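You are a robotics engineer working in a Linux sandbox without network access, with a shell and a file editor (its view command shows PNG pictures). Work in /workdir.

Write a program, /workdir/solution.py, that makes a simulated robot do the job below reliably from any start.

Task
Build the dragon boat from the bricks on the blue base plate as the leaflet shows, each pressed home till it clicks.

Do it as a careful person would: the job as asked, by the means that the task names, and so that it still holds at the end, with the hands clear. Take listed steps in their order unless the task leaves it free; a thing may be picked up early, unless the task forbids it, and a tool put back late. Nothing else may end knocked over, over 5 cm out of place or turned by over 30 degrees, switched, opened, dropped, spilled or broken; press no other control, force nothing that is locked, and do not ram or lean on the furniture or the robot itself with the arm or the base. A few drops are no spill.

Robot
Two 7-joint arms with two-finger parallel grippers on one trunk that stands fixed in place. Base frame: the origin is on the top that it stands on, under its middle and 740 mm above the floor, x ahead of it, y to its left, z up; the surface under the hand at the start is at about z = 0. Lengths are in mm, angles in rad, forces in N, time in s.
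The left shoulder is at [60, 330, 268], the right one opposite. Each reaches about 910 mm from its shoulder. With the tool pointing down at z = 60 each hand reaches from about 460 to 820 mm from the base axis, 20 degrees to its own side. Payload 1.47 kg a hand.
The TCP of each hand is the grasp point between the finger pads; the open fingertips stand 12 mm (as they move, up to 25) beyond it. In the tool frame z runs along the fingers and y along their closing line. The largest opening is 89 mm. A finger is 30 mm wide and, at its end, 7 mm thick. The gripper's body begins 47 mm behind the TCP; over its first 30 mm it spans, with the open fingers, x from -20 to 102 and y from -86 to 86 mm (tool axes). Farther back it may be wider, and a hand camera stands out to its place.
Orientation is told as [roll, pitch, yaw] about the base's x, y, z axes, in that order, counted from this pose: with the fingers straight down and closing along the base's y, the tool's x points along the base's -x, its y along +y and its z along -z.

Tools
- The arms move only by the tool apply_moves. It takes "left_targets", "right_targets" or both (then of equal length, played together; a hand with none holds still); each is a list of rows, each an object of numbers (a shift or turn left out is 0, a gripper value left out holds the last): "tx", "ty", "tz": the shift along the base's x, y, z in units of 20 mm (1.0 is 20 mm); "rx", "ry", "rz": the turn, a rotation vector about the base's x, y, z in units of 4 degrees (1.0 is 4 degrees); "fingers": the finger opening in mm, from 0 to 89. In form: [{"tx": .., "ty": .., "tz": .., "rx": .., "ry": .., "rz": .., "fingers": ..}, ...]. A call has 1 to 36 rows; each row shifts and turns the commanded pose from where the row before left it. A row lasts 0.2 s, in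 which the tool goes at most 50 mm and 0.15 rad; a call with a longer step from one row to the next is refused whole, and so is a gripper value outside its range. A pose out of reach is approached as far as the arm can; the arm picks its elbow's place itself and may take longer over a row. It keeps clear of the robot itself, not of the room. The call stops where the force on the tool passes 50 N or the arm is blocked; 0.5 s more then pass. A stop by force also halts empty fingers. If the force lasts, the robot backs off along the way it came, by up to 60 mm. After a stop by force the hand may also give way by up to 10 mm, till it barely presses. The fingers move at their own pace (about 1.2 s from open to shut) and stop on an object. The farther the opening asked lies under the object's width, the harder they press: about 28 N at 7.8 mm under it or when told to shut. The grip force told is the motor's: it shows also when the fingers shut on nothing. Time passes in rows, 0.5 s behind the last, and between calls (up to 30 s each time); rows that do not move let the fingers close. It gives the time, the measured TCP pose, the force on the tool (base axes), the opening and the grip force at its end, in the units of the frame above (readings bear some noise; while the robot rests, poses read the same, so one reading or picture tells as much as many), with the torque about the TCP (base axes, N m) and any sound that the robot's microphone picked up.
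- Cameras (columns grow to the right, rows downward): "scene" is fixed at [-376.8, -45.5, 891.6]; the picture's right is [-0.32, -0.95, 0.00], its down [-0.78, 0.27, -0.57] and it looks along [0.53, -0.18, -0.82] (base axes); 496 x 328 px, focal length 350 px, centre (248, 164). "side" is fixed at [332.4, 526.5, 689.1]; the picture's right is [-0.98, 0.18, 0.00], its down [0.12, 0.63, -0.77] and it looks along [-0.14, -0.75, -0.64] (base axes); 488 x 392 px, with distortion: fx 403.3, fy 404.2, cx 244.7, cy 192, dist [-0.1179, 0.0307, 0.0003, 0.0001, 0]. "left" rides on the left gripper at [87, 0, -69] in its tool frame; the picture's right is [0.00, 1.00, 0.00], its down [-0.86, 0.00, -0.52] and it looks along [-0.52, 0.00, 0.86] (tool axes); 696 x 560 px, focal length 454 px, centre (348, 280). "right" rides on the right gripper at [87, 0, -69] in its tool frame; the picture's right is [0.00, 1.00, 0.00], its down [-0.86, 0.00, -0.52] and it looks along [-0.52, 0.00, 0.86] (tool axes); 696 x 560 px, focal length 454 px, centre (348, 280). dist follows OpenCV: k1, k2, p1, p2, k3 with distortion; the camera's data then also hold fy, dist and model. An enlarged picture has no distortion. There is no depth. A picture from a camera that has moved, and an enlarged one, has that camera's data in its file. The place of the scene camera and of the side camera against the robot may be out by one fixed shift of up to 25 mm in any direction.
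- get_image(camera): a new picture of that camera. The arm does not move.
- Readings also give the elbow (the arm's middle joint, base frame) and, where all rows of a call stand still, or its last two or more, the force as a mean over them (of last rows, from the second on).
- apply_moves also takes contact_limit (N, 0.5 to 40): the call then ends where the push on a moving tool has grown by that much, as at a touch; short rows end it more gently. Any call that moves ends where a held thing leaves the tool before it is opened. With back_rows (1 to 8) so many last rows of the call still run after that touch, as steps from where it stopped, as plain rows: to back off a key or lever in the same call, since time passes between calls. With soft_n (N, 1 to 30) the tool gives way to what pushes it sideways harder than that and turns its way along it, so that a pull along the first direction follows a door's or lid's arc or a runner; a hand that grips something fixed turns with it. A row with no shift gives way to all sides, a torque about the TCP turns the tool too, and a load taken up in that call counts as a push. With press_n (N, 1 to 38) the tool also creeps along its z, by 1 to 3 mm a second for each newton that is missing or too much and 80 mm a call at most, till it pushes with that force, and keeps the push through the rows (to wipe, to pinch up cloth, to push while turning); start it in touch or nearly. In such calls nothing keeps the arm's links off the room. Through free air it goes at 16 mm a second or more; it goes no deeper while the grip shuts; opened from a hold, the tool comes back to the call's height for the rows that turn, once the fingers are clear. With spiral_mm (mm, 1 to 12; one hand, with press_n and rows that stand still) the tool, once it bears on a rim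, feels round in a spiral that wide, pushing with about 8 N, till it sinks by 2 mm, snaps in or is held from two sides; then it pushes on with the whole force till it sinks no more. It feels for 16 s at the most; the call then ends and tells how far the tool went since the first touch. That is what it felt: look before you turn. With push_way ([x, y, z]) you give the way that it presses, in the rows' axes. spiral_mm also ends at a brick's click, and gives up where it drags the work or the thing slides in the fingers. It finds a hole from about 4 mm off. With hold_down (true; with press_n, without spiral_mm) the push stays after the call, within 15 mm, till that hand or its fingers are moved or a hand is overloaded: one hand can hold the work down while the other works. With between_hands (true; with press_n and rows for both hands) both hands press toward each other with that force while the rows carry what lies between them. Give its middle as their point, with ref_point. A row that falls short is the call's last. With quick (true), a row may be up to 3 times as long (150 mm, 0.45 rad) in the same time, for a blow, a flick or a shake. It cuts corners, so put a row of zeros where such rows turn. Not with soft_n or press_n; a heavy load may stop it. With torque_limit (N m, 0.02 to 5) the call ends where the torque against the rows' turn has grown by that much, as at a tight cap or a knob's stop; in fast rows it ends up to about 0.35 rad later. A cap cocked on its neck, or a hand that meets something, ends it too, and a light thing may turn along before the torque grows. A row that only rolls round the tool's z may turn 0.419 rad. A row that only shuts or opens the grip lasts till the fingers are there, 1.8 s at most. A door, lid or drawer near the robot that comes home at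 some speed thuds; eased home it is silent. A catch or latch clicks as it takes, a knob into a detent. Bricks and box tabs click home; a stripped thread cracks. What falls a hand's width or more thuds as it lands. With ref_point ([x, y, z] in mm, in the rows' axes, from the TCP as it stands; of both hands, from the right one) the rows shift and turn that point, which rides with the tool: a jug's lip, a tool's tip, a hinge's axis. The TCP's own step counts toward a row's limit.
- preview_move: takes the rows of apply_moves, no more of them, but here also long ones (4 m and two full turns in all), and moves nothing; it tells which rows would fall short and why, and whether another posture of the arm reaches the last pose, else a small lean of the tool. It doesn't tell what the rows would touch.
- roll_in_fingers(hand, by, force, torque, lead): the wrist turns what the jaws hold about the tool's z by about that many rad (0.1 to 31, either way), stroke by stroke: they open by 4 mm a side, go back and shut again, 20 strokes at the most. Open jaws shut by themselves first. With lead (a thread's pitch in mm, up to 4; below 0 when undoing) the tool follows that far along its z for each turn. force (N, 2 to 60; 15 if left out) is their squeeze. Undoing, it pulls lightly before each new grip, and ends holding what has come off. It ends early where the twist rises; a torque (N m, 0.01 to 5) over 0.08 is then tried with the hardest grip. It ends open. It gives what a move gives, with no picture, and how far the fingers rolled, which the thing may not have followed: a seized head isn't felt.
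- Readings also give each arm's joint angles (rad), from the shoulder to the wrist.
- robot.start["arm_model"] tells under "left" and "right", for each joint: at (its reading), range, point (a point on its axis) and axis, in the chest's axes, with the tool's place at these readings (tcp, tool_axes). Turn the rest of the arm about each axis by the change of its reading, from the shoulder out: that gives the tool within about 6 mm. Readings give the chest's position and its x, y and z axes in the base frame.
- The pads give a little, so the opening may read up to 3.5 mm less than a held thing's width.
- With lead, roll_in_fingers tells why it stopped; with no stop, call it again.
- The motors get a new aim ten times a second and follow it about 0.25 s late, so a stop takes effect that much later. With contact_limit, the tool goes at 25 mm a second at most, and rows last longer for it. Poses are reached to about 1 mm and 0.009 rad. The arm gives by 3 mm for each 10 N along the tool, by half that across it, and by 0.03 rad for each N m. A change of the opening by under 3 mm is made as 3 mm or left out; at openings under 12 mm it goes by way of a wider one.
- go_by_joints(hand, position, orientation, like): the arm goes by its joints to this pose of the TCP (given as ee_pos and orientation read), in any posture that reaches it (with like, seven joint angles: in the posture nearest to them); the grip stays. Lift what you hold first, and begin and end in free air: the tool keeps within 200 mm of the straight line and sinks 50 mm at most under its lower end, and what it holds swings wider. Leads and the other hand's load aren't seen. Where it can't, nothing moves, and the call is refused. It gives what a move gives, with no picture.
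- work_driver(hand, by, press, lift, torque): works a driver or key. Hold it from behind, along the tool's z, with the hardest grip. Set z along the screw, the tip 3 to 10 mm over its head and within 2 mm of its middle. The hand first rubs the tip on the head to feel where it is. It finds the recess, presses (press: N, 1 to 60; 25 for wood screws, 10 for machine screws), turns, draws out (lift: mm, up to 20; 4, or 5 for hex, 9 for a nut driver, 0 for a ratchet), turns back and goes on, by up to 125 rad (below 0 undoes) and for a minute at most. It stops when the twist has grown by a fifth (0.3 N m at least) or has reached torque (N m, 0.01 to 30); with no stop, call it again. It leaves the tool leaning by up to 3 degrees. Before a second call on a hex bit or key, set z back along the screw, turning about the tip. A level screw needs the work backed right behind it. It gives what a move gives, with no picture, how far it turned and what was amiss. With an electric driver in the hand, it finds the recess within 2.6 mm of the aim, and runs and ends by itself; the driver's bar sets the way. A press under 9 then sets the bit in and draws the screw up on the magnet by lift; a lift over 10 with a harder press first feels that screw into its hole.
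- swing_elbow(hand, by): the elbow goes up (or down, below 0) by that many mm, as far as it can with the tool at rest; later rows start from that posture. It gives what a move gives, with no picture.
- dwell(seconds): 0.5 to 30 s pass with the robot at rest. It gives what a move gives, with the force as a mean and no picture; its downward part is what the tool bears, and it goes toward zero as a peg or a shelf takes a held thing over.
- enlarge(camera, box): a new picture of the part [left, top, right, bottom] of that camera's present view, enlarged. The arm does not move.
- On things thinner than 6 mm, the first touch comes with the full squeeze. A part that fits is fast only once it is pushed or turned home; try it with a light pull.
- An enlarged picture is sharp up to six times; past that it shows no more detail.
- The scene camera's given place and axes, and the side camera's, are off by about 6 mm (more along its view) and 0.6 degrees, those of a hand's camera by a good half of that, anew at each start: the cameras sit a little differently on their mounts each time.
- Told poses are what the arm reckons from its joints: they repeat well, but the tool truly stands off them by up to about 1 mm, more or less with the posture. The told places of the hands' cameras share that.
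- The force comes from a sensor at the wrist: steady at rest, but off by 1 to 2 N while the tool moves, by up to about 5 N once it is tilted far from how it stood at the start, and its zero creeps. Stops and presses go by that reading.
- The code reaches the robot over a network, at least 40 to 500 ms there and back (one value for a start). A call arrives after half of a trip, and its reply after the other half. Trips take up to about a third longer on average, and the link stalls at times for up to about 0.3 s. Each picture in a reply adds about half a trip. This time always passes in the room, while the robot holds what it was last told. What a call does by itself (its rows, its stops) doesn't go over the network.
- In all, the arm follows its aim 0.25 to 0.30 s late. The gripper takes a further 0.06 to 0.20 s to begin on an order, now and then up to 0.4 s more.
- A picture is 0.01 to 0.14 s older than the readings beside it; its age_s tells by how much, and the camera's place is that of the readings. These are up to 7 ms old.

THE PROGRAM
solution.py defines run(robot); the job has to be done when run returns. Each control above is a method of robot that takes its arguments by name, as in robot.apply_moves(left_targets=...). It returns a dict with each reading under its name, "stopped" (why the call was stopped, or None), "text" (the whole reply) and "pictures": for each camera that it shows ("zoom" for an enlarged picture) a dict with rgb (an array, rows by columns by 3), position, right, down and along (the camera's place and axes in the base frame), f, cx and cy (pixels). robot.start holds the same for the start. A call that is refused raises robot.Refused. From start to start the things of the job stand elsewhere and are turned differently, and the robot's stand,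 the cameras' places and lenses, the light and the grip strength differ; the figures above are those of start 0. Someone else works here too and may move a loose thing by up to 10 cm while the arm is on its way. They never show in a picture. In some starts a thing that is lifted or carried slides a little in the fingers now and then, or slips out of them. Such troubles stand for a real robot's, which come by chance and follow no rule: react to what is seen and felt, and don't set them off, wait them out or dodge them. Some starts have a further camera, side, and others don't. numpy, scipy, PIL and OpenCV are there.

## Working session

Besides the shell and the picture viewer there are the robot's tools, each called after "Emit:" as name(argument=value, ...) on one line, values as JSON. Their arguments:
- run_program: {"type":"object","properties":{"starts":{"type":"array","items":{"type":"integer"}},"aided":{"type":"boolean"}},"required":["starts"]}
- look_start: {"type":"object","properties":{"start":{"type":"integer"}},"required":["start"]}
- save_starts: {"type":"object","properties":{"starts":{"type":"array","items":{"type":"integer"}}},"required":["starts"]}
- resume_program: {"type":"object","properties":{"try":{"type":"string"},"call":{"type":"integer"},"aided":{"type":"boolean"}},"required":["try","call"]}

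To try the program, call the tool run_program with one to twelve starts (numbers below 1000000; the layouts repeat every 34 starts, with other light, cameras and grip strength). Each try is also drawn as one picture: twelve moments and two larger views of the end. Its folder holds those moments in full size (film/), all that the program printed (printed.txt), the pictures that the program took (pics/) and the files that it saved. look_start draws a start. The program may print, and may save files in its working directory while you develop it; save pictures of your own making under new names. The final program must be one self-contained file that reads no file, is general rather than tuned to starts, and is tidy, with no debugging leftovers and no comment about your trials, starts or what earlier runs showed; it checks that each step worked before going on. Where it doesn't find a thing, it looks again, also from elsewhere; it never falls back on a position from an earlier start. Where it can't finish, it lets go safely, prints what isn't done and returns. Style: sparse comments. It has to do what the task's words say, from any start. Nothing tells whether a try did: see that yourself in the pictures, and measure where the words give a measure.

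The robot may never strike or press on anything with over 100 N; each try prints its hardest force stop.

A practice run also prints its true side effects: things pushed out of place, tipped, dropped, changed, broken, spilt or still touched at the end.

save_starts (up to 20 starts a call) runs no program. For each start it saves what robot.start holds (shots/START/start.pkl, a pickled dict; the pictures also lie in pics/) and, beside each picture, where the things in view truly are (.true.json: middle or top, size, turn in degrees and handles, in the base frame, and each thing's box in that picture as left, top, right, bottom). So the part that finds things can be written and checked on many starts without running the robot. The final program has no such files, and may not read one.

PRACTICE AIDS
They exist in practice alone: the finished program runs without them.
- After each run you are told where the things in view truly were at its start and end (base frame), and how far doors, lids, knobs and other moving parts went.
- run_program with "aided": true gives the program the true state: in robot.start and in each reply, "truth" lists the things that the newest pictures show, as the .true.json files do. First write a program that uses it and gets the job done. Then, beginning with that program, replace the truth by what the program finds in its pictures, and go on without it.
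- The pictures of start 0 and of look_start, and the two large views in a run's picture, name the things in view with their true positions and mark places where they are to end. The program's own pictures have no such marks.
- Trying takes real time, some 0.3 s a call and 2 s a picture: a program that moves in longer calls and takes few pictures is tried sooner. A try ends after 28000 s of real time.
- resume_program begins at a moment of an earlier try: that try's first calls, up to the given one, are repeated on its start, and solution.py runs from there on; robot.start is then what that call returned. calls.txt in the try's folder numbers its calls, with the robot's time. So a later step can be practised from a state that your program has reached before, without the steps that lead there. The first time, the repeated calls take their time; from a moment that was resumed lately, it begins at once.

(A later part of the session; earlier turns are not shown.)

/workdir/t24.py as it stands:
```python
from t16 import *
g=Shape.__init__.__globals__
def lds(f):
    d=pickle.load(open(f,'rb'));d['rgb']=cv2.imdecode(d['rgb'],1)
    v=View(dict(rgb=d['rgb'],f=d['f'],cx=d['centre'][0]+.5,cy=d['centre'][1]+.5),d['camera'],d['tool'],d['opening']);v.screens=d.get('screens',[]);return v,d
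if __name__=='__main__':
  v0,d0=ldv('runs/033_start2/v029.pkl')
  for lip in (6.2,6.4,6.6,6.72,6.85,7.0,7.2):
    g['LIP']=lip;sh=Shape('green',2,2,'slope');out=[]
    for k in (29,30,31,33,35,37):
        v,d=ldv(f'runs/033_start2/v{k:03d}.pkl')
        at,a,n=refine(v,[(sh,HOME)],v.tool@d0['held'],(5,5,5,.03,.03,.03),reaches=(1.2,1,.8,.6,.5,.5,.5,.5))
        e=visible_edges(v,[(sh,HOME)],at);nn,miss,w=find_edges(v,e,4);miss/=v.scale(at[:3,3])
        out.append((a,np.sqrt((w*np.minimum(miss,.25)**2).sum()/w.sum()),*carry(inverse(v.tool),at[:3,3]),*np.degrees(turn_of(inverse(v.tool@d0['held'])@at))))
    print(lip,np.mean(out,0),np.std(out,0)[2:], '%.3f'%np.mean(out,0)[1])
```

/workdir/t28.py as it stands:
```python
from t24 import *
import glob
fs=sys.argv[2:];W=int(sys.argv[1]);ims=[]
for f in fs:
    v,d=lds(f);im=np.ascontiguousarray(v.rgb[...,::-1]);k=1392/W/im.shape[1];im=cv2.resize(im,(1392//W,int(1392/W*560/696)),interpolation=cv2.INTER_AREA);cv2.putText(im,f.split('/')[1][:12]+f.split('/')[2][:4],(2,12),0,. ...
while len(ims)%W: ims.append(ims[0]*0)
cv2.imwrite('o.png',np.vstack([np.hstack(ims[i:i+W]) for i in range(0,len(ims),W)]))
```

```bash
cd /workdir && grep -A70 'slipped' runs/044_start184/log.txt | grep -v -e ' go ' -e '^model' -e '^plate' | tr -s ' ' | cut -c1-170 | head -44; grep -e DRAG -e found -e moved runs/044_start184/log.txt | tail -22 | tr -s ' '| cut -c1-140; ls runs/044_start184/s*zoom.pkl runs/044_start184/s*moved.pkl| tr '\n' ' ' | sed 's#runs/044_start184/##g'
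```

```text
TROUBLE the brick slipped out of the fingers
 dump 27 out
 dump 28 zoomplate
 dump 29 zoom
 fits green slope t133 z19 13 a0.77; green slope t140 z20 7 a0.58; green slope t180 z25 1 a0.38;
found green slope [247.84 48.78 25.24 115.89 85.9 -51.2 ] 0.77
DRAG green slope right 0.82 [ 11.71 -58.85 0. ] [244.77 38.42 61.15 127.28 127.28 0. ]
 fits green slope t143 z20 13 a0.89; green slope t143 z19 11 a0.90; green slope t140 z18 9 a0.70;
brick [-3.36 -0.78 0.37 4.61 10.83 -0.89] 0.89
 ! right apply_moves t=791 [] stopped in row 16 (right hand): the force on the tool changed by as much as was asked; the commanded pose now [243.1 37.7 59.6] 0.00
TROUBLE the brick can't be gripped where it lay
 dump 30 out
 dump 31 zoomplate
 dump 32 zoom
 fits green slope t141 z18 15 a0.83; green slope t140 z19 8 a0.61; green slope t89 z26 1 a0.41;
found green slope [239.71 46.96 25.72 100.01 108.86 -35.36] 0.83
DRAG green slope right 0.79 [ 11.71 -58.85 0. ] [240.79 34.59 59.9 127.28 127.28 0. ]
 fits green slope t142 z18 12 a0.82; green slope t142 z18 10 a0.80; green slope t140 z19 8 a0.67;
brick [-0.53 2.41 0.76 1.39 0.82 -0.07] 0.82
 ! right apply_moves t=841 [] stopped in row 15 (right hand): the force on the tool changed by as much as was asked; the commanded pose now [242.9 34.4 59.7] 0.00
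TROUBLE the brick can't be gripped where it lay
 dump 33 out
 dump 34 zoomplate
 dump 35 zoom
 fits green slope t142 z20 16 a0.87; green slope t140 z19 9 a0.64; green slope t3 z64 -0 a0.24;
found green slope [244.48 48.83 27.29 100.34 108.69 -34.39] 0.87
DRAG green slope right 0.77 [ 11.71 -58.85 0. ] [245.44 36.38 61.39 127.28 127.28 0. ]
 fits green slope t141 z18 11 a0.79; green slope t141 z18 9 a0.78; green slope t140 z19 7 a0.60;
brick [-0.32 -2.72 2.62 1.52 -0.64 -0.56] 0.79
 ! right apply_moves t=884 [] stopped in row 16 (right hand): the force on the tool changed by as much as was asked; the commanded pose now [243.5 35.1 59.7] 0.00
TROUBLE the brick can't be gripped where it lay
 dump 36 out
 dump 37 zoomplate
 dump 38 zoom
 fits green slope t143 z18 8 a0.80; green slope t140 z18 8 a0.79; green slope t180 z14 5 a0.58;
found green slope [241.85 47.93 25.44 100.54 109.9 -31.73] 0.80
DRAG green slope right 0.84 [ 11.71 -58.85 0. ] [242.86 35.19 59.16 127.28 127.28 0. ]
 fits green slope t142 z18 11 a0.80; green slope t142 z18 9 a0.80; green slope t140 z19 6 a0.60;
brick [-0.48 0.13 0.3 3.04 -1.32 -0.61] 0.80
 ! right apply_moves t=936 [] stopped in row 15 (right hand): the force on the tool changed by as much as was asked; the commanded pose now [242.6 35. 59.8] 0.00
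TROUBLE the brick can't be gripped where it lay
 dump 39 out
 dump 40 zoomplate
 dump 41 zoom
DRAG green slope right 0.96 [ 11.71 -58.85 0. ] [247.86 35.3 60.62 127.28 127.28 0. ]
found green slope [238.58 49.23 29.72 102.11 107.67 -35.92] 0.86
DRAG green slope right 0.95 [ 11.71 -58.85 0. ] [239.28 36.78 63.85 127.28 127.28 0. ]
found green slope [240.46 49.02 24.69 103.46 107.44 -36.78] 0.80
DRAG green slope right 0.98 [ 11.71 -58.85 0. ] [241.03 36.51 58.75 127.28 127.28 0. ]
found green slope [243.36 51.17 26.3 102.97 106.55 -35.76] 0.88
DRAG green slope right 0.89 [ 11.71 -58.85 0. ] [243.77 38.73 60.46 127.28 127.28 0. ]
found green slope [238.21 51.52 26.79 103.49 106.97 -35.09] 0.91
DRAG green slope right 1.03 [ 11.71 -58.85 0. ] [238.6 38.95 60.78 127.28 127.28 0. ]
found green slope [244.19 54.18 29.24 103.75 106.15 -35.82] 0.83
DRAG green slope right 1.01 [ 11.71 -58.85 0. ] [244.46 41.7 63.36 127.28 127.28 0. ]
 dump 69 moved
DRAG green slope right 2.54 [ 11.71 -58.85 0. ] [256.64 44.89 70.44 109.58 142.8 0. ]
 dump 70 moved
DRAG green slope right 1.05 [ 11.71 -58.85 0. ] [241.74 38.51 59.02 127.28 127.28 0. ]
found green slope [240.83 52.51 25.9 104.2 105.82 -36.75] 0.98
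DRAG green slope right 1.10 [ 11.71 -58.85 0. ] [241.05 40.08 60.07 127.28 127.28 0. ]
found green slope [243.22 53.93 25.38 104.35 105.54 -36.12] 0.91
DRAG green slope right 1.10 [ 11.71 -58.85 0. ] [243.34 41.47 59.52 127.28 127.28 0. ]
 dump 77 moved
DRAG green slope right 2.45 [ 11.71 -58.85 0. ] [256.89 43.96 67.8 109.58 142.8 0. ]
 dump 78 moved
s003_zoom.pkl s004_zoom.pkl s005_zoom.pkl s006_zoom.pkl s007_zoom.pkl s008_zoom.pkl s009_zoom.pkl s010_zoom.pkl s011_zoom.pkl s012_zoom.pkl s013_zoom.pkl s014_zoom.pkl s015_zoom.pkl s016_zoom.pkl s017_zoom.pkl s020_zoom.pkl s021_zoom.pkl s022_zoom.pkl s023_zoom.pkl s024_zoom.pkl s025_zoom.pkl s026_zoom.pkl s029_zoom.pkl s032_zoom.pkl s035_zoom.pkl s038_zoom.pkl s041_zoom.pkl s044_zoom.pkl s047_zoom.pkl s050_zoom.pkl s053_zoom.pkl s056_zoom.pkl s059_zoom.pkl s062_zoom.pkl s065_zoom.pkl s068_zoom.pkl s069_moved.pkl s070_moved.pkl s073_zoom.pkl s076_zoom.pkl s077_moved.pkl s078_moved.pkl 
```

```bash
cd /workdir && python t28.py 3 runs/044_start184/s029* runs/044_start184/s035* runs/044_start184/s041* runs/044_start184/s069* runs/044_start184/s070* runs/044_start184/s076*
```

```text
(no output)
```

View /workdir/o.png

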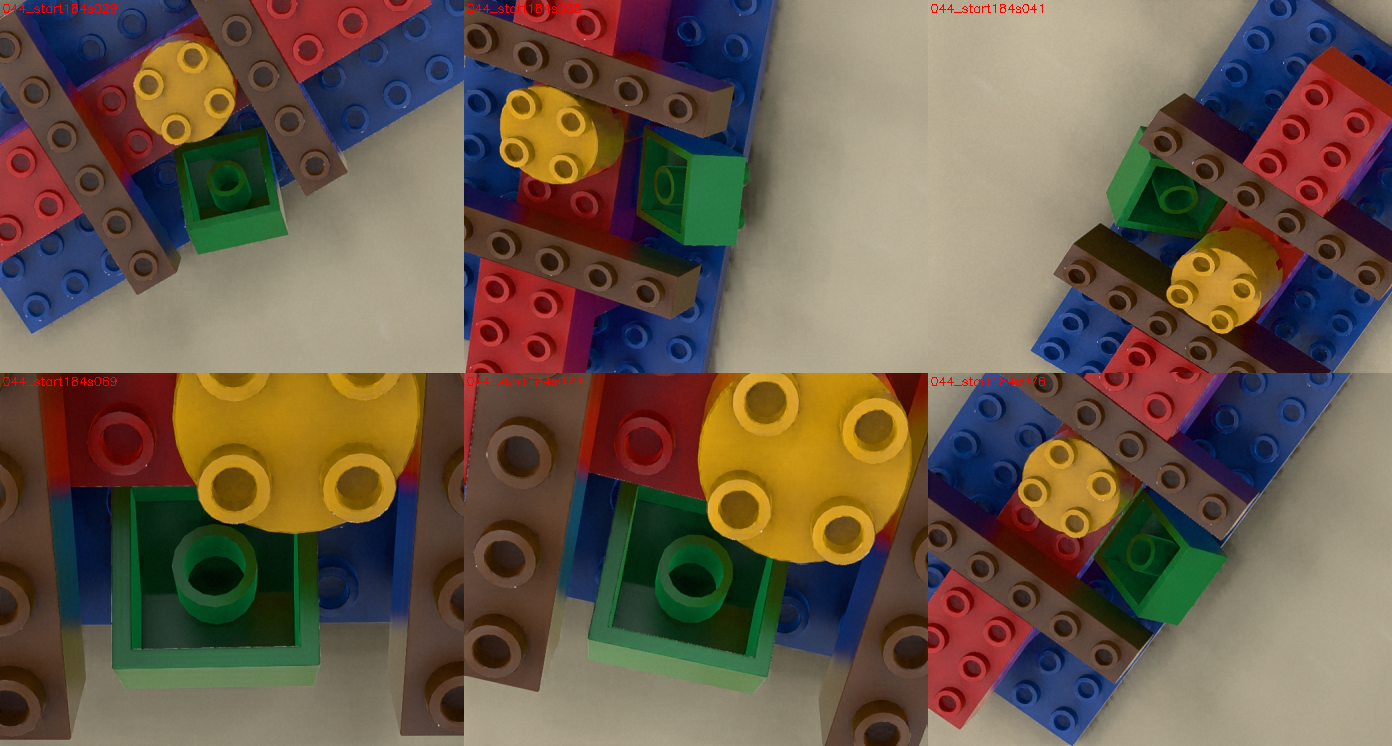

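```bash
cd /workdir && nproc; for s in 171 180 181 182 183; do echo "=== $s"; grep -B4 -A14 -e 'did not get the' runs/044_start$s/log.txt | grep -e '^brick' -e '^grip' -e found -e STEP -e RELAY | head -4| tr -s ' ' | cut -c1-120 | tr '\n' '|'; n=$(grep -n 'did not get the' runs/044_start$s/log.txt | head -1 | cut -d: -f1); nm=$(tail -n +$n runs/044_start$s/log.txt | grep -m1 found | sed 's/ \[.*//'); echo; head -$n runs/044_start$s/log.txt | grep "$nm" | tr -s ' '; done; echo; grep -B12 -A12 'not in its place' runs/044_start171/log.txt | grep -v -e ' go ' -e kept -e dump| tr -s ' ' | cut -c1-200;  grep -B6 -A8 'not as it' runs/044_start179/log.txt | grep -v -e ' go ' -e kept | tr -s ' ' | cut -c1-160
```

```text
2
=== 171
brick [ 6.23 0.33 -0.37 0. 0. 0.07] 0.94|grip 0.00 15.1|found red two-by-three [ 376.28 -109.56 -0.04 0. 0. 86.82] 0.77|STEP red two-by-three right 1.64 [ 16. 0. 31.57 0. 180. 0. ]|
found red two-by-three [ 296.55 -154. 0.06 0. 0. 85.72] 0.94
found red two-by-three [337. 529.38 -0.16 0. 0. 40.61] 0.87
=== 180
brick [-1.65 -1.6 -0.28 0. 0. -0.03] 0.92|grip 0.00 12.6|found green two-by-two [ 305.4 -159.95 -0.01 0. 0. 6.61] 0.89|STEP green two-by-two right 1.94 [ 0. 0. 31.57 180. -0. 0. ]|
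found green two-by-two [ 358.29 -123.39 0.01 0. 0. 8.74] 0.90
=== 181
brick [ 3.16 1.44 -0.31 0. 0. -0.02] 0.90|grip 0.00 23.0|found green two-by-two [184.31 59.62 0.01 0. 0. 5.74] 0.90|STEP green two-by-two right 1.73 [ 0. 0. 31.57 0. 180. 0. ]|
found green two-by-two [203.24 121.09 -0.05 0. 0. 6.16] 0.94
=== 182
brick [-0.36 -0.07 0.14 0. 0. -2.29] 0.97|grip 0.00 22.6|found white round [576.74 393.25 0. 0. 0. 2.29] 0.88|STEP white round left 2.33 [ 7.78 7.78 44.03 68.88 -166.3 -0. ]|
found white round [583.01 424.15 -0.01 0. 0. -0. ] 0.92
found white round [491.94 438.7 0.02 0. 0. 6.88] 0.90
=== 183
brick [ 1.01 -0.88 1.22 0. 0. -0.21] 0.83|grip 0.00 20.6|found brown one-by-six [283.85 304.1 -0.1 0. 0. 141.48] 0.94|STEP brown one-by-six right 6.30 [-35. 0. 31.99 180. -0. 0. ]|
found brown one-by-six [357.1 318.44 -0.04 0. 0. 140.45] 0.85
found brown one-by-six [ 178.28 -255.93 0.17 0. 0. 155.11] 0.94

load [-0.01 -0.01 0. -0. 0. -0. ] 0.70 9.40
 error [-0.03 -0.01 3. -0.01 0.1 0.09] 0.81
STARTED at 0
straighten [-0.1 -0.01 -0. ] [-0.1 -0.01 -0. ]
 ! left apply_moves t=724 ['heard: click'] [290.5 -31.3 127.4] 9.40
 ! left apply_moves t=727 ['heard: pop'] [290.3 -30.8 127.2] 9.40
push 4(1,0.0) 4(1,0.1) 4(1,0.2) 6(0,0.2) 8(1,0.7) 4(1,0.6) 1(0,1.0) | 1 2.08 [ 0.22 0.74 -0.08]
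SEAT white round 1
model [-1.9 -1.54 -0.26 -0.49 0.18 0.09] 0.81 -1782.39
standing white round 0.37/94 0.37/110 0.40/111
TROUBLE the white round brick is not in its place
plate [296.49 47.45 -0.48 -0.44 -0.25 -89.6 ] [0.84, 0.4] (np.float64(0.3693912045157381), np.float64(0.05941257135567816), np.float64(0.0)) True
model [-0.67 0.44 1.09 -0.09 0.35 -0.25] 0.62 -492.26
 fits white round t1 z96 14 a0.94; white round t1 z98 14 a0.91; white round t0 z97 11 a0.82;
found white round [290.02 -24.15 86.11 -0.07 0.76 -91.69] 0.94
model [ 0.01 0.01 0.04 -0.09 0.34 0. ] 0.65 -492.21
ADOPT white round [0.24 0.89 1.79]
SEAT white round 1
 ! left apply_moves t=920 ['heard: click'] [310.5 29.7 126.9] 9.50
push 4(1,0.1) 4(1,0.3) 4(0,0.2) 6(0,0.4) 9(2,0.5) 3(2,0.4) 1(1,1.7) | 0 2.09 [-0.47 0.35 -0. ]
STEP white round left 4.97 [ 7.78 7.78 44.03 68.88 -166.3 -0. ]
 fits white round t0 z10 0 a0.94; white round t0 z10 0 a0.95;
 dump 21 moved
TROUBLE the brick is not as it was seen before
 dump 22 out
 dump 23 zoomplate
plate [312.74 118.2 -0.78 0.23 0.15 -86.25] [0.86, 0.47] (np.float64(0.41546890176690787), np.float64(0.036462255399491425), np.float64(0.0)) True
 dump 24 zoom
 fits white round t0 z10 10 a0.84; white round t180 z14 2 a0.48;
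found white round [244.45 616.99 0. 0. 0. 6.88] 0.84
STEP white round left 4.59 [ 7.78 7.78 44.03 68.88 -166.3 -0. ]
 fits white round t0 z10 0 a0.97; white round t0 z10 0 a0.95;
 dump 25 moved
TROUBLE the brick is not as it was seen before
 dump 26 out
 dump 27 zoom
 fits white round t0 z10 12 a0.81; white round t180 z14 4 a0.50;
found white round [244.2 616.07 0. 0. 0. -6.88] 0.81
STEP white round left 4.79 [ 7.78 7.78 44.03 68.88 -166.3 -0. ]
 fits white round t0 z10 13 a0.97; white round t0 z10 11 a0.95;
```

```bash
cd /workdir && wc -l src/*.py dbg.py && cat src/m_plan.py
```

```text
    93 src/a_base.py
   102 src/b_shapes.py
   196 src/c_view.py
    64 src/d_chain.py
   103 src/e_room.py
    45 src/f_mount.py
   265 src/g_arm.py
   144 src/h_model.py
   277 src/i_find.py
    77 src/j_turn.py
   107 src/k_scene.py
   250 src/l_search.py
   171 src/m_plan.py
   507 src/n_build.py
    82 dbg.py
  2483 total


PICK_BACK, PLACE_BACK, HOVER = 70.0, 75.0, 12.0


def gape(grip):
    """The opening with which the fingers come down round a brick."""
    return min(89, grip.width + (4 if grip.by_stud else 15))


class Plan:
    """An arm, the posture it begins in, and its grip on a brick at a pose."""

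    def __init__(self, cost=np.inf, arm=None, brick=None, grip=None, at=None, posture=None):
        self.cost, self.arm, self.brick, self.grip, self.at, self.posture = cost, arm, brick, grip, at, posture


def cheapest(plans):
    return min(plans, key=lambda plan: plan.cost, default=Plan())


def ranked(plans, count):
    return sorted(plans, key=lambda plan: plan.cost)[:count]


def least_leaning(options):
    """The plans that options(leans) gives, with more and more lean as long as that may pay."""
    found = []
    for leans in LEANS:
        if cheapest(found).cost > 6 * abs(leans[0]) + 2:
            found += options(leans)
    return found


class Planner(Searcher):
    """Chooses arms, grips and postures."""

    def weigh(self, arm, plans, blocks, back, opening):
        """Add to each plan the cost of getting the hand there; keep those that can be done."""
        for width in {opening(plan.grip) for plan in plans}:
            group = [plan for plan in plans if opening(plan.grip) == width]
            tools = np.array([plan.at @ plan.grip.tool for plan in group])
            for plan, cost, posture in zip(group, *arm.approaches(tools, blocks, width, back, arm.load is not None)):
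                plan.cost, plan.posture = plan.cost + cost + self.penalty(arm, posture), posture
        return [plan for plan in plans if np.isfinite(plan.cost)]

    def placings(self, step, grips, arms=None):
        """Ways to reach a brick's place in the model with the grips."""
        at, found = shifted(self.plate @ step.at, Z * 2), []
        for arm in arms or self.arms:
            plans = [Plan(grip.cost, arm, None, grip, at) for grip in grips]
            found += self.weigh(arm, plans, self.blocks(arm, level=step.at[2, 3]), PLACE_BACK, lambda grip: grip.width + 2)
        return found

    def pickings(self, arm, brick, offers, poses=None):
        """Ways to take a brick by the grips of the offered plans."""
        plans = [Plan(offer.cost, arm, brick, offer.grip, at)
                 for at in poses or variants(brick.shape, brick.at) for offer in offers]
        return self.weigh(arm, plans, self.blocks(arm, skip=brick), PICK_BACK, gape)

    def difficulty(self, plate):
        """How hard each move of the whole build is with the plate at a pose."""
        costs, before, self.plate = [], self.plate, plate
        for entry in LEAFLET:
            step = Step(entry, self.done)
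            costs.append(cheapest(least_leaning(lambda leans: self.placings(step, step.grips(leans)))).cost)
            self.done.append(step)
            if step.overhung:
                costs.append(cheapest(self.placings(step, step.pinches())).cost)
            for pressed in step.on if step.overhung else [step] * step.weak:
                costs.append(cheapest(least_leaning(lambda leans: self.placings(pressed, pressed.presses(leans)))).cost)
        self.plate, self.done = before, []
        return np.array(costs)

    def choose_berth(self):
        """Head the boat the way that is easier to build; a plate that lies too near a column is to be slid off a little."""
        def easiest(moves):
            options = [(self.difficulty(move @ plate), plate, move) for move in moves for plate in variants(PLATE, self.plate)]
            return min(options, key=lambda option: option[0].clip(0, 100).sum())

        def crowding(move):
            spine = carry(move @ self.plate, span(88, 88)[:, None] * X)
            met = sum(gaps(dots(carry(brick.at, brick.shape.outline)), part_blocks(PLATE, move @ self.plate)).min() < 3
                      for brick in self.loose)
            return np.exp(-norm(spine[:, None] - posts) / 60).sum() * (1 + 0.3 * met)

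        posts = [0 * Z] + [arm.chain.shoulder * [1, 1, 0] for arm in self.arms]
        costs, plate, move = easiest([HOME])
        if costs.max() > 8.5:
            moves = moves_of(circle(12) * 28, span(0.3, 0.3)[:, None] * Z, self.plate[:3, 3])
            costs, plate, move = easiest([HOME] + sorted(moves, key=crowding)[:3])
        self.plate, self.berth = plate, move @ plate
        note("berth", vec(inverse(plate) @ self.berth), costs.max())

    def direct_plan(self, step, bricks):
        """The best way for one arm to take one of the bricks straight to its place."""
        def options(leans):
            offers = {arm: ranked(self.placings(step, step.grips(leans), [arm]), 8) for arm in self.arms}
            return [plan for arm in self.arms for brick in bricks for plan in self.pickings(arm, brick, offers[arm])]

        return cheapest(least_leaning(options))

    def downs(self, arm, brick, grip, arms):
        """Ways to set a brick down on a free spot that the arms reach with ease."""
        spots = carry(self.leaflet, grid(span(480, 40), np.arange(-560, -170, 40.0), [0]))
        blocks = self.blocks(arm, skip=brick) + stand_blocks(arm.chain.shoulder)
        room = gaps(dots(spots + Z * 15), blocks, 150) - norm(brick.shape.half) - 32
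        reaches = [norm(spots[:, :2] - each.chain.shoulder[:2]) for each in arms]
        awkward = sum(((reach - 430) / 200) ** 2 for reach in reaches) + np.exp(-room / 20) + 100 * (room < 0)
        awkward += 4 * (spots[:, 0] < 130)
        level = resting(brick.shape, grip.tipping[0]) if grip.tipping else HOME
        poses = [flat(*spot[:2], HOVER, yaw) @ level for spot in spots[np.argsort(awkward)[:10]] for yaw in np.arange(12) * np.pi / 6]
        return self.pickings(arm, brick, [Plan(0.0, grip=grip)], poses)

    def relay_plan(self, step, bricks):
        """The best way to move one of the bricks to where it can be taken to its place: a picking and a setting down."""
        def takes(leans):
            offers = [Plan(grip.cost, grip=grip) for grip in body_grips(step.shape, 0 * Z, leans, 66, 4.0)]
            return [plan for arm in self.arms for brick in bricks for plan in self.pickings(arm, brick, offers)]

        offers = least_leaning(lambda leans: self.placings(step, step.grips(leans)))
        placer = cheapest(offers).arm
        offers = ranked([offer for offer in offers if offer.arm is placer], 2)
        for take in ranked(least_leaning(takes), 4) if offers else []:
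            for down in ranked(self.downs(take.arm, take.brick, take.grip, (take.arm, placer)), 12):
                again = cheapest(self.pickings(placer, take.brick, offers, variants(step.shape, shifted(down.at, -Z * HOVER))))
                if again.cost < offers[0].cost + 2.5:
                    take.cost += down.cost + again.cost
                    return take, down
        return Plan(), None

    def turnings(self, brick, at, count=None):
        """Ways to take a fallen brick that lies at a pose, so that it can be set down nearer to upright."""
        near = MAST + self.room() + [each for part in self.parts(brick) for each in part_blocks(*part)]
        offers = [Plan(grip.cost, grip=grip) for grip in turning_grips(Brick(brick.name, at), near)]
        return ranked(offers, count)

    def turn_plan(self, brick):
        """The best way to take up a fallen brick and set it down again: a picking and a setting down."""
        offers = self.turnings(brick, brick.at)
        best, downs = Plan(), []
        for take in ranked([plan for arm in self.arms for plan in self.pickings(arm, brick, offers, [brick.at])], 40):
            if take.cost < best.cost - 1.5:
                found = self.downs(take.arm, brick, take.grip, [take.arm])
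                take.cost += cheapest(found).cost
                if take.cost < best.cost:
                    best, downs = take, ranked(found, 50)
        if downs and turns_left(brick.shape, best.grip.tipping[1]):
            rests_after = [resting(brick.shape, best.grip.tipping[1], down.at) for down in downs]
            offers = self.turnings(brick, rests_after[0], 10)
            for down, at in zip(downs, rests_after):
                down.cost += min(99, *[cheapest(self.pickings(arm, brick, offers, [at])).cost for arm in self.arms])
        return best, cheapest(downs)

    def drag_plan(self, brick):
        """The best way to put shut fingers on top of a brick, and the shift that takes it into the open."""
        near = MAST + self.room() + [each for part in self.parts(brick) for each in part_blocks(*part)]
        near += [each for arm in self.arms for each in stand_blocks(arm.chain.shoulder)]
        points = carry(brick.at, brick.shape.outline)
        top, plans = points[points[:, 2] > points[:, 2].max() - 1].mean(0), []
        grips = [grip_at(carry(flat(*top, heading), (-np.sign(lean) * (TIP_HALF - 4) * np.cos(lean), aside, 0)), heading, lean, 0.0, abs(aside))
                 for heading, lean, aside in grid(np.arange(24) * np.pi / 12, span(0.6, 0.3), [0, -4, 4])]
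        for arm in self.arms:
            offers = [Plan(grip.cost, arm, brick, grip, HOME) for grip in grips]
            plans += ranked(self.weigh(arm, offers, self.blocks(arm, skip=brick), PICK_BACK, lambda grip: 0), 30)
        for way in sorted(circle(16), key=lambda way: -gaps(dots(brick.middle + way * np.arange(15, 90, 10)[:, None]), near).sum())[:6]:
            for plan in ranked(plans, None):
                hand = carry_spheres(np.array([[shifted(plan.grip.tool, way * k)] for k in range(10, 70, 10)]), hand_spheres(0))
                if gaps(hand, near).min() > 1:
                    return plan, 60 * way
        return Plan(), None
```

```bash
cd /workdir && cat src/n_build.py
```

```text
STARTED = 3.9


def firmest(studs):
    """More than enough of a push to take so many studs home."""
    return min(40, 8 + 4 * studs)


class Builder(Planner):
    """Takes the bricks and sets them in."""

    def __init__(self, robot):
        super().__init__(robot)
        self.suspects, self.pressed, self.misses, self.unheard = [], Counter(), 0, 0
        self.gone_over, self.finished = [], False

    def take(self, plan):
        arm, brick, grip = plan.arm, plan.brick, plan.grip
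        self.travel(arm, plan.posture)
        arm.grip(gape(grip))
        variant = inverse(brick.at) @ plan.at
        self.check_brick(arm, brick)
        at = brick.at @ variant
        tool = at @ grip.tool
        arm.move(tool @ pose(-Z * PICK_BACK), tool @ pose(-Z * 32))
        self.loose.remove(brick)
        self.lead = at[:3, 3]
        if not arm.feel(tool @ pose(-Z * 2.5 * grip.by_stud), 6) and norm((arm.tool - tool)[:3, 3]) > 2.5:
            raise Trouble("the fingers met something on the way down")
        if grip.by_stud:
            arm.grip(11.5)
            arm.feel(shifted(tool, -Z * 3), 3, step=0.7)
            note("stud touch", vec(inverse(tool) @ arm.tool), arm.read("ft_force"))
        arm.grip(0)
        note("grip", arm.opening, arm.read("gripper_force"))
        if not -3.8 < arm.opening - grip.width < 1.5:
            arm.grip(gape(grip))
            raise Trouble("the fingers did not get the brick")
        held = inverse(arm.tool) @ at
        arm.load, arm.width, brick.tipping = brick, grip.width, grip.tipping
        arm.held = shifted(held, Y * (inverse(grip.tool) - held)[1, 3])
        if brick.propped and tilt_of(at) < 0.3 and norm((at - self.plate)[:2, 3]) < 130:
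            self.work_loose(arm)
        lifted = shifted(pose(tool[:3, 3], arm.aim[:3, :3]), Z * (30 if grip.tipping else 6))
        arm.move(lifted, lifted @ pose(-Z * (PICK_BACK - 25 * bool(grip.tipping))))
        self.lead = None
        self.check_load(arm)

    def work_loose(self, arm):
        """Lift the gripped brick off the model; where the model comes along, lever the brick off the studs."""
        low, at, shape = arm.aim, arm.tool @ arm.held, arm.load.shape
        for way in (Y, -Y, X, -X, 0 * X):
            arm.shift(Z * 14)
            view = self.look(arm)
            plate, agreement, _ = settle(view, self.built, self.plate, [(shape, view.tool @ arm.held)])
            note("LOOSE", agreement, vec(inverse(self.plate) @ plate))
            if agreement > 0.5 and norm((plate - self.plate)[:3, 3]) < 4:
                return
            arm.feel(low, 3, step=3)
            edge = carry(at, way * np.r_[shape.half, 0])
            arm.feel(pose(edge - Z * 0.5, turn(at[:3, :3] @ np.cross(Z, way) * 0.3)) @ pose(-edge) @ low, 12)
        arm.release(arm.width + 10)
        raise Trouble("the fallen brick would not come off the model")

    def set_down(self, arm, down=None):
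        """Set the held brick on the table."""
        brick = arm.load
        grip = Grip(inverse(arm.held), arm.width, tipping=brick.tipping)
        down = down or cheapest(self.downs(arm, brick, grip, [arm]))
        if down.arm is None:
            raise Trouble("there is no place to set the brick down")
        self.travel(arm, down.posture)
        self.check_load(arm)
        tool = down.at @ inverse(arm.held)
        arm.move(tool @ pose(-Z * PICK_BACK), tool @ pose(-Z * 15))
        if arm.feel(shifted(tool, Z * (3 - HOVER)), 6):
            arm.feel(shifted(tool, Z * (-3 - HOVER)), 2.5, step=1)
        at = resting(brick.shape, brick.tipping[1] if brick.tipping else -Z, arm.tool @ arm.held)
        note("down", vec(arm.tool @ arm.held), arm.read("ft_force"))
        arm.release(gape(grip))
        self.loose.append(Brick(brick.name, rest_near(brick.shape, at)))
        arm.move(arm.aim @ pose(-Z * PICK_BACK))

    def drag(self, brick):
        """Draw a brick that can't be gripped out into the open, under shut fingers."""
        plan, shift = self.drag_plan(brick)
        self.lead = brick.middle
        if plan.arm:
            arm, before = plan.arm, brick.middle
            note("DRAG", brick.name, arm.side, plan.cost, shift, vec(plan.grip.tool))
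            self.travel(arm, plan.posture)
            arm.grip(0)
            self.check_brick(arm, brick)
            tool = shifted(plan.grip.tool, brick.middle - before)
            arm.move(tool @ pose(-Z * PICK_BACK), tool @ pose(-Z * 20))
            arm.feel(shifted(tool, -Z * 8), 2, step=1.5)
            arm.feel(shifted(arm.aim, shift - Z * 0.5), 12)
            arm.move(shifted(arm.aim, Z * 10), arm.aim @ pose(-Z * PICK_BACK))
        self.loose.remove(brick)
        raise Trouble("the brick can't be gripped where it lay")

    def right(self, brick):
        """Take up a fallen brick and set it down nearer to upright, unless it has caught on its own studs."""
        step = self.next_step()
        seat = self.plate @ step.at
        misses = carry(inverse(seat) @ nearest_variant(brick.shape, brick.at, seat), step.support) - step.support
        if brick.name == step.name and norm(misses[:, :2]).max() < 2 and misses[:, 2].max() < 9 and not self.pressed[step.entry]:
            note("ADOPT", brick.name, misses.mean(0))
            self.pressed[step.entry], self.suspects = 1, [step]
            self.loose.remove(brick)
            return self.add(step)
        take, down = self.turn_plan(brick)
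        if take.arm is None:
            return self.drag(brick)
        note("TURN", brick.name, take.arm.side, take.cost, take.grip.width, vec(take.at @ take.grip.tool), vec(down.at @ take.grip.tool), take.grip.tipping)
        self.take(take)
        self.set_down(take.arm, down)

    def fetch(self, step):
        """Get a step's brick into a hand that can set it in, by way of another spot if need be."""
        for relays in range(3):
            bricks = [brick for brick in self.loose if brick.name == step.name]
            plan = self.direct_plan(step, bricks)
            relay, down = self.relay_plan(step, bricks) if plan.cost > 8 + 20 * relays else (Plan(), None)
            if relay.cost + 1.5 < plan.cost:
                note("RELAY", relay.arm.side, relay.cost, plan.cost, vec(relay.grip.tool))
                self.take(relay)
                self.set_down(relay.arm, down)
            elif plan.arm:
                note("STEP", step.name, plan.arm.side, plan.cost, vec(plan.grip.tool))
                self.take(plan)
                return plan.arm
            else:
                self.drag(bricks[0])
        raise Trouble("no hand can bring the brick to its place")

    def measure(self, arm, step):
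        """Look closely at the held brick and its place; gives the brick's pose against its place."""
        seat = self.plate @ step.at
        view = arm.look(np.r_[load_points(arm), carry(seat, step.bearing + grid([-42, 42], [-42, 42], [0]))])
        self.check_load(arm, view)
        at = view.tool @ arm.held
        plate, agreement, _ = settle(view, self.built, self.plate, [(step.shape, at)], near=(seat[:3, 3], 110))
        error = inverse(plate @ step.at) @ at
        note("  error", vec(error), agreement)
        keep(view, arm, self, step)
        if agreement < 0.55:
            self.lead, self.plate_known = seat[:3, 3], False
            raise Trouble("the model is not where it was")
        self.plate = plate
        return error

    def over(self, arm, step, offset):
        """The tool's pose with the held brick at an offset from its place."""
        return self.plate @ step.at @ pose(offset) @ inverse(arm.held)

    def align(self, arm, step, offset):
        """The arm takes steps of a millimetre: go to the nearest, and lean a little for the rest."""
        goal = self.plate @ step.at @ pose(offset)
        wanted = goal @ inverse(arm.held)
        for _ in range(3):
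            arm.move(wanted, step=8)
            miss = arm.tool[:3, 3] - wanted[:3, 3]
            if norm(miss[:2]) < 0.75 and abs(miss[2]) < 0.85:
                break
            arm.aim = shifted(arm.aim, 0.6 * arm.offset)
        place, lean = arm.tool[:3, 3], np.zeros(3)
        for left in range(3, -1, -1):
            miss = (carry(goal, step.bearing) - carry(arm.tool @ arm.held, step.bearing)) * [1, 1, 0]
            if norm(miss) < 0.2 or not left:
                break
            lean += 0.8 * np.cross(miss, Z) / (place[2] - goal[2, 3])
            lean *= min(1, 0.024 / norm(lean))
            arm.move(pose(place, turn(lean) @ wanted[:3, :3]))
        arm.move(pose(place, arm.aim[:3, :3]))
        note("align", 3 - left, miss @ goal[:3, :3], arm.offset)

    def enter(self, arm, step, free):
        """Bring the held brick down between its neighbours, to just over its studs."""
        for _ in range(8):
            self.measure(arm, step)
            if step.crowded:
                self.align(arm, step, step.away * 1.2 + Z * 20.7)
                if (arm.sink(3.6) - free)[2] > 2:
                    note("enter failed")
                    arm.shift(Z * 3.6)
                    continue
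            if arm.feel(self.over(arm, step, step.away * 0.9 + Z * 6.5), 6, step=4):
                return
            note("descent stopped")
            arm.move(self.over(arm, step, step.away * 0.9 + Z * 24))
        raise Trouble("the brick would not go in between its neighbours")

    def hover(self, arm, step, offset):
        """Bring the held brick to just over its studs, without touching them; gives how high it is."""
        height = 6.0
        for _ in range(4):
            self.align(arm, step, offset + Z * height)
            misses = carry(self.measure(arm, step), step.support) - step.support - offset
            if misses[:, 2].min() < 4.8:
                height += 0.8
            elif norm(misses.mean(0)[:2]) < 0.35:
                break
        return misses[:, 2].mean()

    def bear_down(self, arm, step, free, force, most):
        """Lower the held brick till it bears with a force; gives how it has moved."""
        first = inverse(arm.tool @ arm.held)
        for _ in range(6):
            borne = (arm.sink(1.1) - free)[2]
            moved = carry(first @ arm.tool @ arm.held, step.bearing) - step.bearing
            if borne > force or moved[2] < -most or self.owed():
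                break
        note("touch", borne, moved)
        return moved

    def start(self, arm, step, free):
        """Bring the held brick onto its studs so that they enter it."""
        self.measure(arm, step)
        drift = np.zeros(3)
        for attempt in range(12):
            search = X * (0, -0.5, 0.5)[attempt // 2 % 3]
            height = self.hover(arm, step, step.away * 0.1 + step.overhang * 0.3 + search - drift)
            high = arm.aim
            moved = self.bear_down(arm, step, free, 0.7 if step.overhung else 2.5, height - 2.6)
            drift = (0.4 * moved).clip(-0.3, 0.3) * [1, 1, 0]
            if step.overhung:
                # Once the studs are in, the model follows a move to the side.
                arm.nudge(shifted(arm.aim, 1.7 * (self.plate @ step.at)[:3, 1]))
                started = abs(self.measure(arm, step)[1, 3]) < 0.5
            else:
                offsets = carry(self.measure(arm, step), step.support) - step.support
                started = offsets[:, 2].min() < STARTED and norm(offsets[:, :2]).max() < 1.0
            if started or self.owed() < 0:
                return note("STARTED at", attempt)
            arm.move(high)
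            if self.owed() > 0:
                raise Trouble("a brick underneath came loose")
        raise Trouble("the brick would not go onto its studs")

    def place(self, arm, step):
        """Set the held brick on its studs, press it home if the grip allows, and let go."""
        plan = cheapest(self.placings(step, [Grip(inverse(arm.held), arm.width)], [arm]))
        if plan.arm is None or plan.cost > 14 and self.misses > 1:
            self.set_down(arm)
            raise Trouble("the brick can't be set in as it is held")
        self.travel(arm, plan.posture)
        self.check_load(arm)
        self.check_model(arm)
        self.suspects = ([step] + [each for each in step.on if each.weak])[::-1 if step.overhung else 1]
        arm.move(self.over(arm, step, Z * 27))
        free = arm.weigh()
        try:
            self.enter(arm, step, free)
            self.start(arm, step, free)
        except Trouble:
            if arm.load is None or not self.sticks(arm, step, free):
                raise
        arm.load.joined = True
        self.add(step)
        if not step.overhung:
            self.straighten(arm, step)
            near = norm(carry(arm.held, step.bearing)[:2]) < 20
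            most = firmest(len(step.support)) if near else 5
            self.push(arm, free, 0.5 * most, most, self.over(arm, step, -Z * 2)[2, 3])
        if len(self.done) < 3 and not self.owed():
            self.slide(arm)
        arm.release(arm.width + (3.5 if arm.width < 12 else 6))
        arm.move(arm.aim @ pose(-Z * PICK_BACK))

    def straighten(self, arm, step):
        """Take out the lean that was used for aiming, which would pry the brick off again."""
        at = arm.tool @ arm.held
        point, lean = carry(at, step.bearing), np.cross(at[:3, 2], self.plate[:3, 2])
        if norm(lean) > 0.006:
            arm.nudge(pose(point, turn(lean)) @ pose(-point) @ arm.aim)
        note("straighten", np.degrees(lean), np.degrees(np.cross((arm.tool @ arm.held)[:3, 2], self.plate[:3, 2])))

    def slide(self, arm):
        """With a pressed brick still in the fingers, slide the plate to its berth."""
        move, before = self.berth @ inverse(self.plate), arm.tool
        if 15 < norm(self.berth[:3, 3] - self.plate[:3, 3]) < 45 and abs(yaw_of(move)) < 0.5:
            self.plate, plate = self.berth, self.plate
            postures, good = arm.chain.solve((move @ before)[None], arm.joints[None])
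            if good[0] and arm.clearance(postures, self.blocks(arm, level=PLATE_TALL), arm.width + 6)[0] > 0:
                arm.feel(flat(*move[:2, 3], 0, yaw_of(move)) @ arm.aim, 8, step=4)
            self.plate = arm.tool @ inverse(before) @ plate
            note("SLID", vec(inverse(self.berth) @ self.plate))

    def sticks(self, arm, step, free):
        """Whether the model comes along when the held brick is raised; if so it is put back."""
        low = arm.aim = arm.tool
        arm.shift(Z * 22)
        with suppress(Trouble):
            if self.measure(arm, step)[2, 3] > 12:
                return False
        borne = (free - arm.weigh())[2]
        note("sticks", borne)
        if borne > 0.3:
            arm.feel(shifted(low, -Z), 3, step=2)
        return borne > 0.3

    def add(self, step):
        self.done.append(step)
        self.heard["joint"] += 1

    def owed(self):
        """How many clicks are still to come."""
        return self.heard["joint"] + self.heard["pop"] - self.heard["click"]

    def push(self, arm, free, least, most, lowest):
        """Press down step by step till all has clicked and a little more, then take the push off again."""
        def sink(by):
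            aside = (0.8 * (place - arm.tool[:3, 3]) + 0.08 * force) * [1, 1, 0]
            result = arm.sink(by, aside) - free
            trace.append("%.0f(%.0f,%.1f)" % (result[2], norm(result[:2]), norm((place - arm.tool[:3, 3])[:2])))
            return result

        place, force, trace = arm.tool[:3, 3], arm.read("ft_force") - free, []
        for _ in range(30):
            if force[2] > (most if self.owed() > 0 else min(most, least)) or arm.tool[2, 3] < lowest:
                break
            silent = self.owed() > 0
            force = sink(2.2 if (most if silent else least) - force[2] > 12 else 1.1)
            least = max(least, force[2] + 1.5) if silent else least
        for _ in range(8):
            if force[2] > 2:
                force = sink(-0.28 * force[2] - 0.3)
        note("push", *trace, "|", self.owed(), arm.tool[2, 3] - lowest, arm.offset)
        arm.aim = arm.tool

    def come_over(self, step, grips, opening):
        """Bring an empty hand over a brick of the model; gives the arm, its grip and the brick's pose."""
        plan = cheapest(grips)
        if plan.arm is None:
            raise Trouble("no hand can reach the brick to press it home")
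        self.travel(plan.arm, plan.posture)
        plan.arm.grip(opening(plan.grip))
        view = self.check_model(plan.arm)
        if self.owed() > 0 and step in self.bare() and self.standing(view, step, (0, 2, 4) if self.pressed[step] < 4 else (0,)) < 0.5:
            self.done.remove(step)
            self.heard["joint"] -= 1
            self.lead = (self.plate @ step.at)[:3, 3]
            raise Trouble(f"the {step.name} brick is not in its place")
        return plan.arm, plan.grip, self.plate @ step.at

    def press_home(self, step, studs):
        plans = least_leaning(lambda leans: self.placings(step, step.presses(leans)))
        arm, grip, seat = self.come_over(step, plans, lambda grip: 0)
        tool = seat @ grip.tool
        arm.move(tool @ pose(-Z * PLACE_BACK), tool @ pose(-Z * 15), shifted(tool, Z * 5.5))
        self.push(arm, arm.weigh(), 0.7 * firmest(studs), firmest(studs), tool[2, 3] - 3)
        arm.move(arm.aim @ pose(-Z * PLACE_BACK))

    def pinch_home(self, step):
        """Squeeze the brick onto the one under it, so that no load falls on that one's studs."""
        arm, grip, seat = self.come_over(step, self.placings(step, step.pinches()), lambda grip: grip.width + 2)
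        tool, width = seat @ grip.tool, grip.span
        side = -np.sign(grip.tool[1, 2])
        edge = carry(seat, [-4, side * step.shape.half[1], -TALL])
        note("pinch", arm.side, grip.width, vec(grip.tool))
        arm.move(tool @ pose(-Z * PLACE_BACK), tool @ pose(-Z * 40))
        free = arm.weigh()
        if not arm.feel(tool, 4):
            note("  pinch touch", vec(inverse(tool) @ arm.tool))
            if norm(arm.tool[:3, 3] - tool[:3, 3]) > 3:
                raise Blocked("the fingers met something on the way in")
            arm.nudge(arm.aim @ pose(-Z))
        clicks = self.heard["click"]
        for opening in (width - 1, width - 4, width - 7, width - 10, width - 13, 0):
            home = self.heard["click"] > clicks
            arm.grip(opening)
            note("  squeeze", arm.opening - width, arm.read("gripper_force"), arm.read("ft_force") - free, self.owed())
            if home or arm.opening < width - 3.2:
                break
            if opening == width - 4:
                arm.sink(-1.2)
                arm.nudge(pose(edge, turn(seat[:3, 0] * side * 0.028)) @ pose(-edge) @ arm.aim)
            for _ in range(3):
                if (arm.read("ft_force") - free)[2] > 1:
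                    note("  relieve", arm.sink(-1.1) - free)
        arm.grip(grip.width + 2)
        arm.move(arm.aim @ pose(-Z * 20), tool @ pose(-Z * PLACE_BACK))

    def bare(self):
        return [step for step in self.done if not any(later.covers(step) for later in self.done)]

    def go_over(self):
        """At the end, press once more on each brick that overhangs; then take the hands away and listen."""
        step = next((step for step in self.bare() if step.weak and step not in self.gone_over), None)
        if step:
            self.gone_over.append(step)
            self.suspects = [step]
            note("OVER", step.name)
            self.press_home(step, 6 if step.at[2, 3] > 2 * TALL else 3)
        else:
            self.clear_hands()
            self.arms[0].call("dwell", seconds=8)
            self.finished = self.owed() <= 0

    def seat(self):
        """Press the brick that is most likely not to be home."""
        bare, suspects = self.bare(), self.done[-1:]
        if self.heard["pop"]:
            suspects = [step for step in self.suspects if step in bare] + sorted(bare, key=lambda step: len(step.firm) or 3)
        step = min(suspects, key=lambda step: self.pressed[step] + 1.5 * (step not in self.suspects))
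        if self.pressed[step] > 4:
            self.heard["joint"] -= self.owed()
            self.unheard += 1
            raise Trouble("a click is lacking, though all bricks have been pressed again and again")
        self.pressed[step] += 1
        note("SEAT", step.name, self.owed())
        if step.overhung:
            self.pinch_home(step)
        else:
            self.press_home(step, 8 if self.pressed[step] > 1 and len(step.support) > 1 else len(step.support))

    def back_off(self, arm):
        """Take a low hand back the way it came."""
        arm.aim = arm.tool
        if arm.load is not None and arm.load.joined:
            arm.release(arm.width + 6)
        if arm.tool[2, 3] < 170:
            lifted = shifted(arm.aim, Z * 28 * (arm.load is not None))
            with suppress(Trouble):
                arm.play(arm.rows([lifted, lifted @ pose(-Z * (45 if arm.load is not None else 70))], 15))

    def advance(self):
        """Do the next thing: find what is lacking, right what has fallen, press home what is not, or set in a brick."""
        self.prepare()
        holder = next((arm for arm in self.arms if arm.load is not None), None)
        fallen = [brick for brick in self.loose if not brick.ready]
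        if holder and (self.owed() > 0 or self.misses > 1 or holder.load.tipping):
            self.set_down(holder)
        elif fallen and not holder:
            self.right(max(fallen, key=lambda brick: brick.middle[2]))
        elif self.owed() > 0:
            self.seat()
        elif self.todo():
            step = self.next_step()
            self.misses = self.misses + 1 if holder else 1
            self.place(holder or self.fetch(step), step)
        else:
            self.go_over()

    def prepare(self):
        if self.leaflet is None:
            self.rise()
            for arm in self.arms:
                if not (arm.calibrate() or arm.calibrate()):
                    print(f"The {arm.side} camera is taken as told.")
                note("cal", vec(inverse(arm.told_mount) @ arm.mount))
            self.find_room()
        self.search()
        if self.berth is None:
            self.choose_berth()

    def build(self):
        """Go on till all bricks have clicked; tells whether they did."""
        most, tries = 0, 0
        while not self.finished:
            tries += 1
            if tries > 20:
                return False
            try:
                self.advance()
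            except Trouble as trouble:
                note("TROUBLE", trouble)
                print(f"After {len(self.done)} bricks: {trouble}.")
                if isinstance(trouble, Blocked) and self.goal:
                    self.barred.append(self.goal)
                if self.goal:
                    self.lead = self.goal[0].tool[:3, 3] if self.lead is None else self.lead
                    self.back_off(self.goal[0])
            if self.owed() <= 0 and len(self.done) > most:
                most, tries, self.suspects = len(self.done), 0, []
                for record in (self.heard, self.pressed, self.used):
                    record.clear()
        return True

    def clear_hands(self):
        for arm in self.arms:
            for action in [self.set_down] * (arm.load is not None) + [self.rest]:
                for _ in range(3):
                    try:
                        action(arm)
                        break
                    except Trouble:
                        self.back_off(arm)
                    if arm.load is None and action == self.set_down:
                        break


def run(robot):
    builder = Builder(robot)
    finished = builder.build()
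    builder.clear_hands()
    if finished and builder.unheard:
        print("All bricks are set in and pressed down, but not every click was heard.")
    elif finished:
        print("The dragon boat is built: all bricks have clicked home.")
    else:
        print(f"Not finished. Not set in: {', '.join(name for name, *_ in builder.todo()) or 'none'}. "
              f"Set in but not clicked home: {max(0, builder.owed())}.")
    finale(builder)
```

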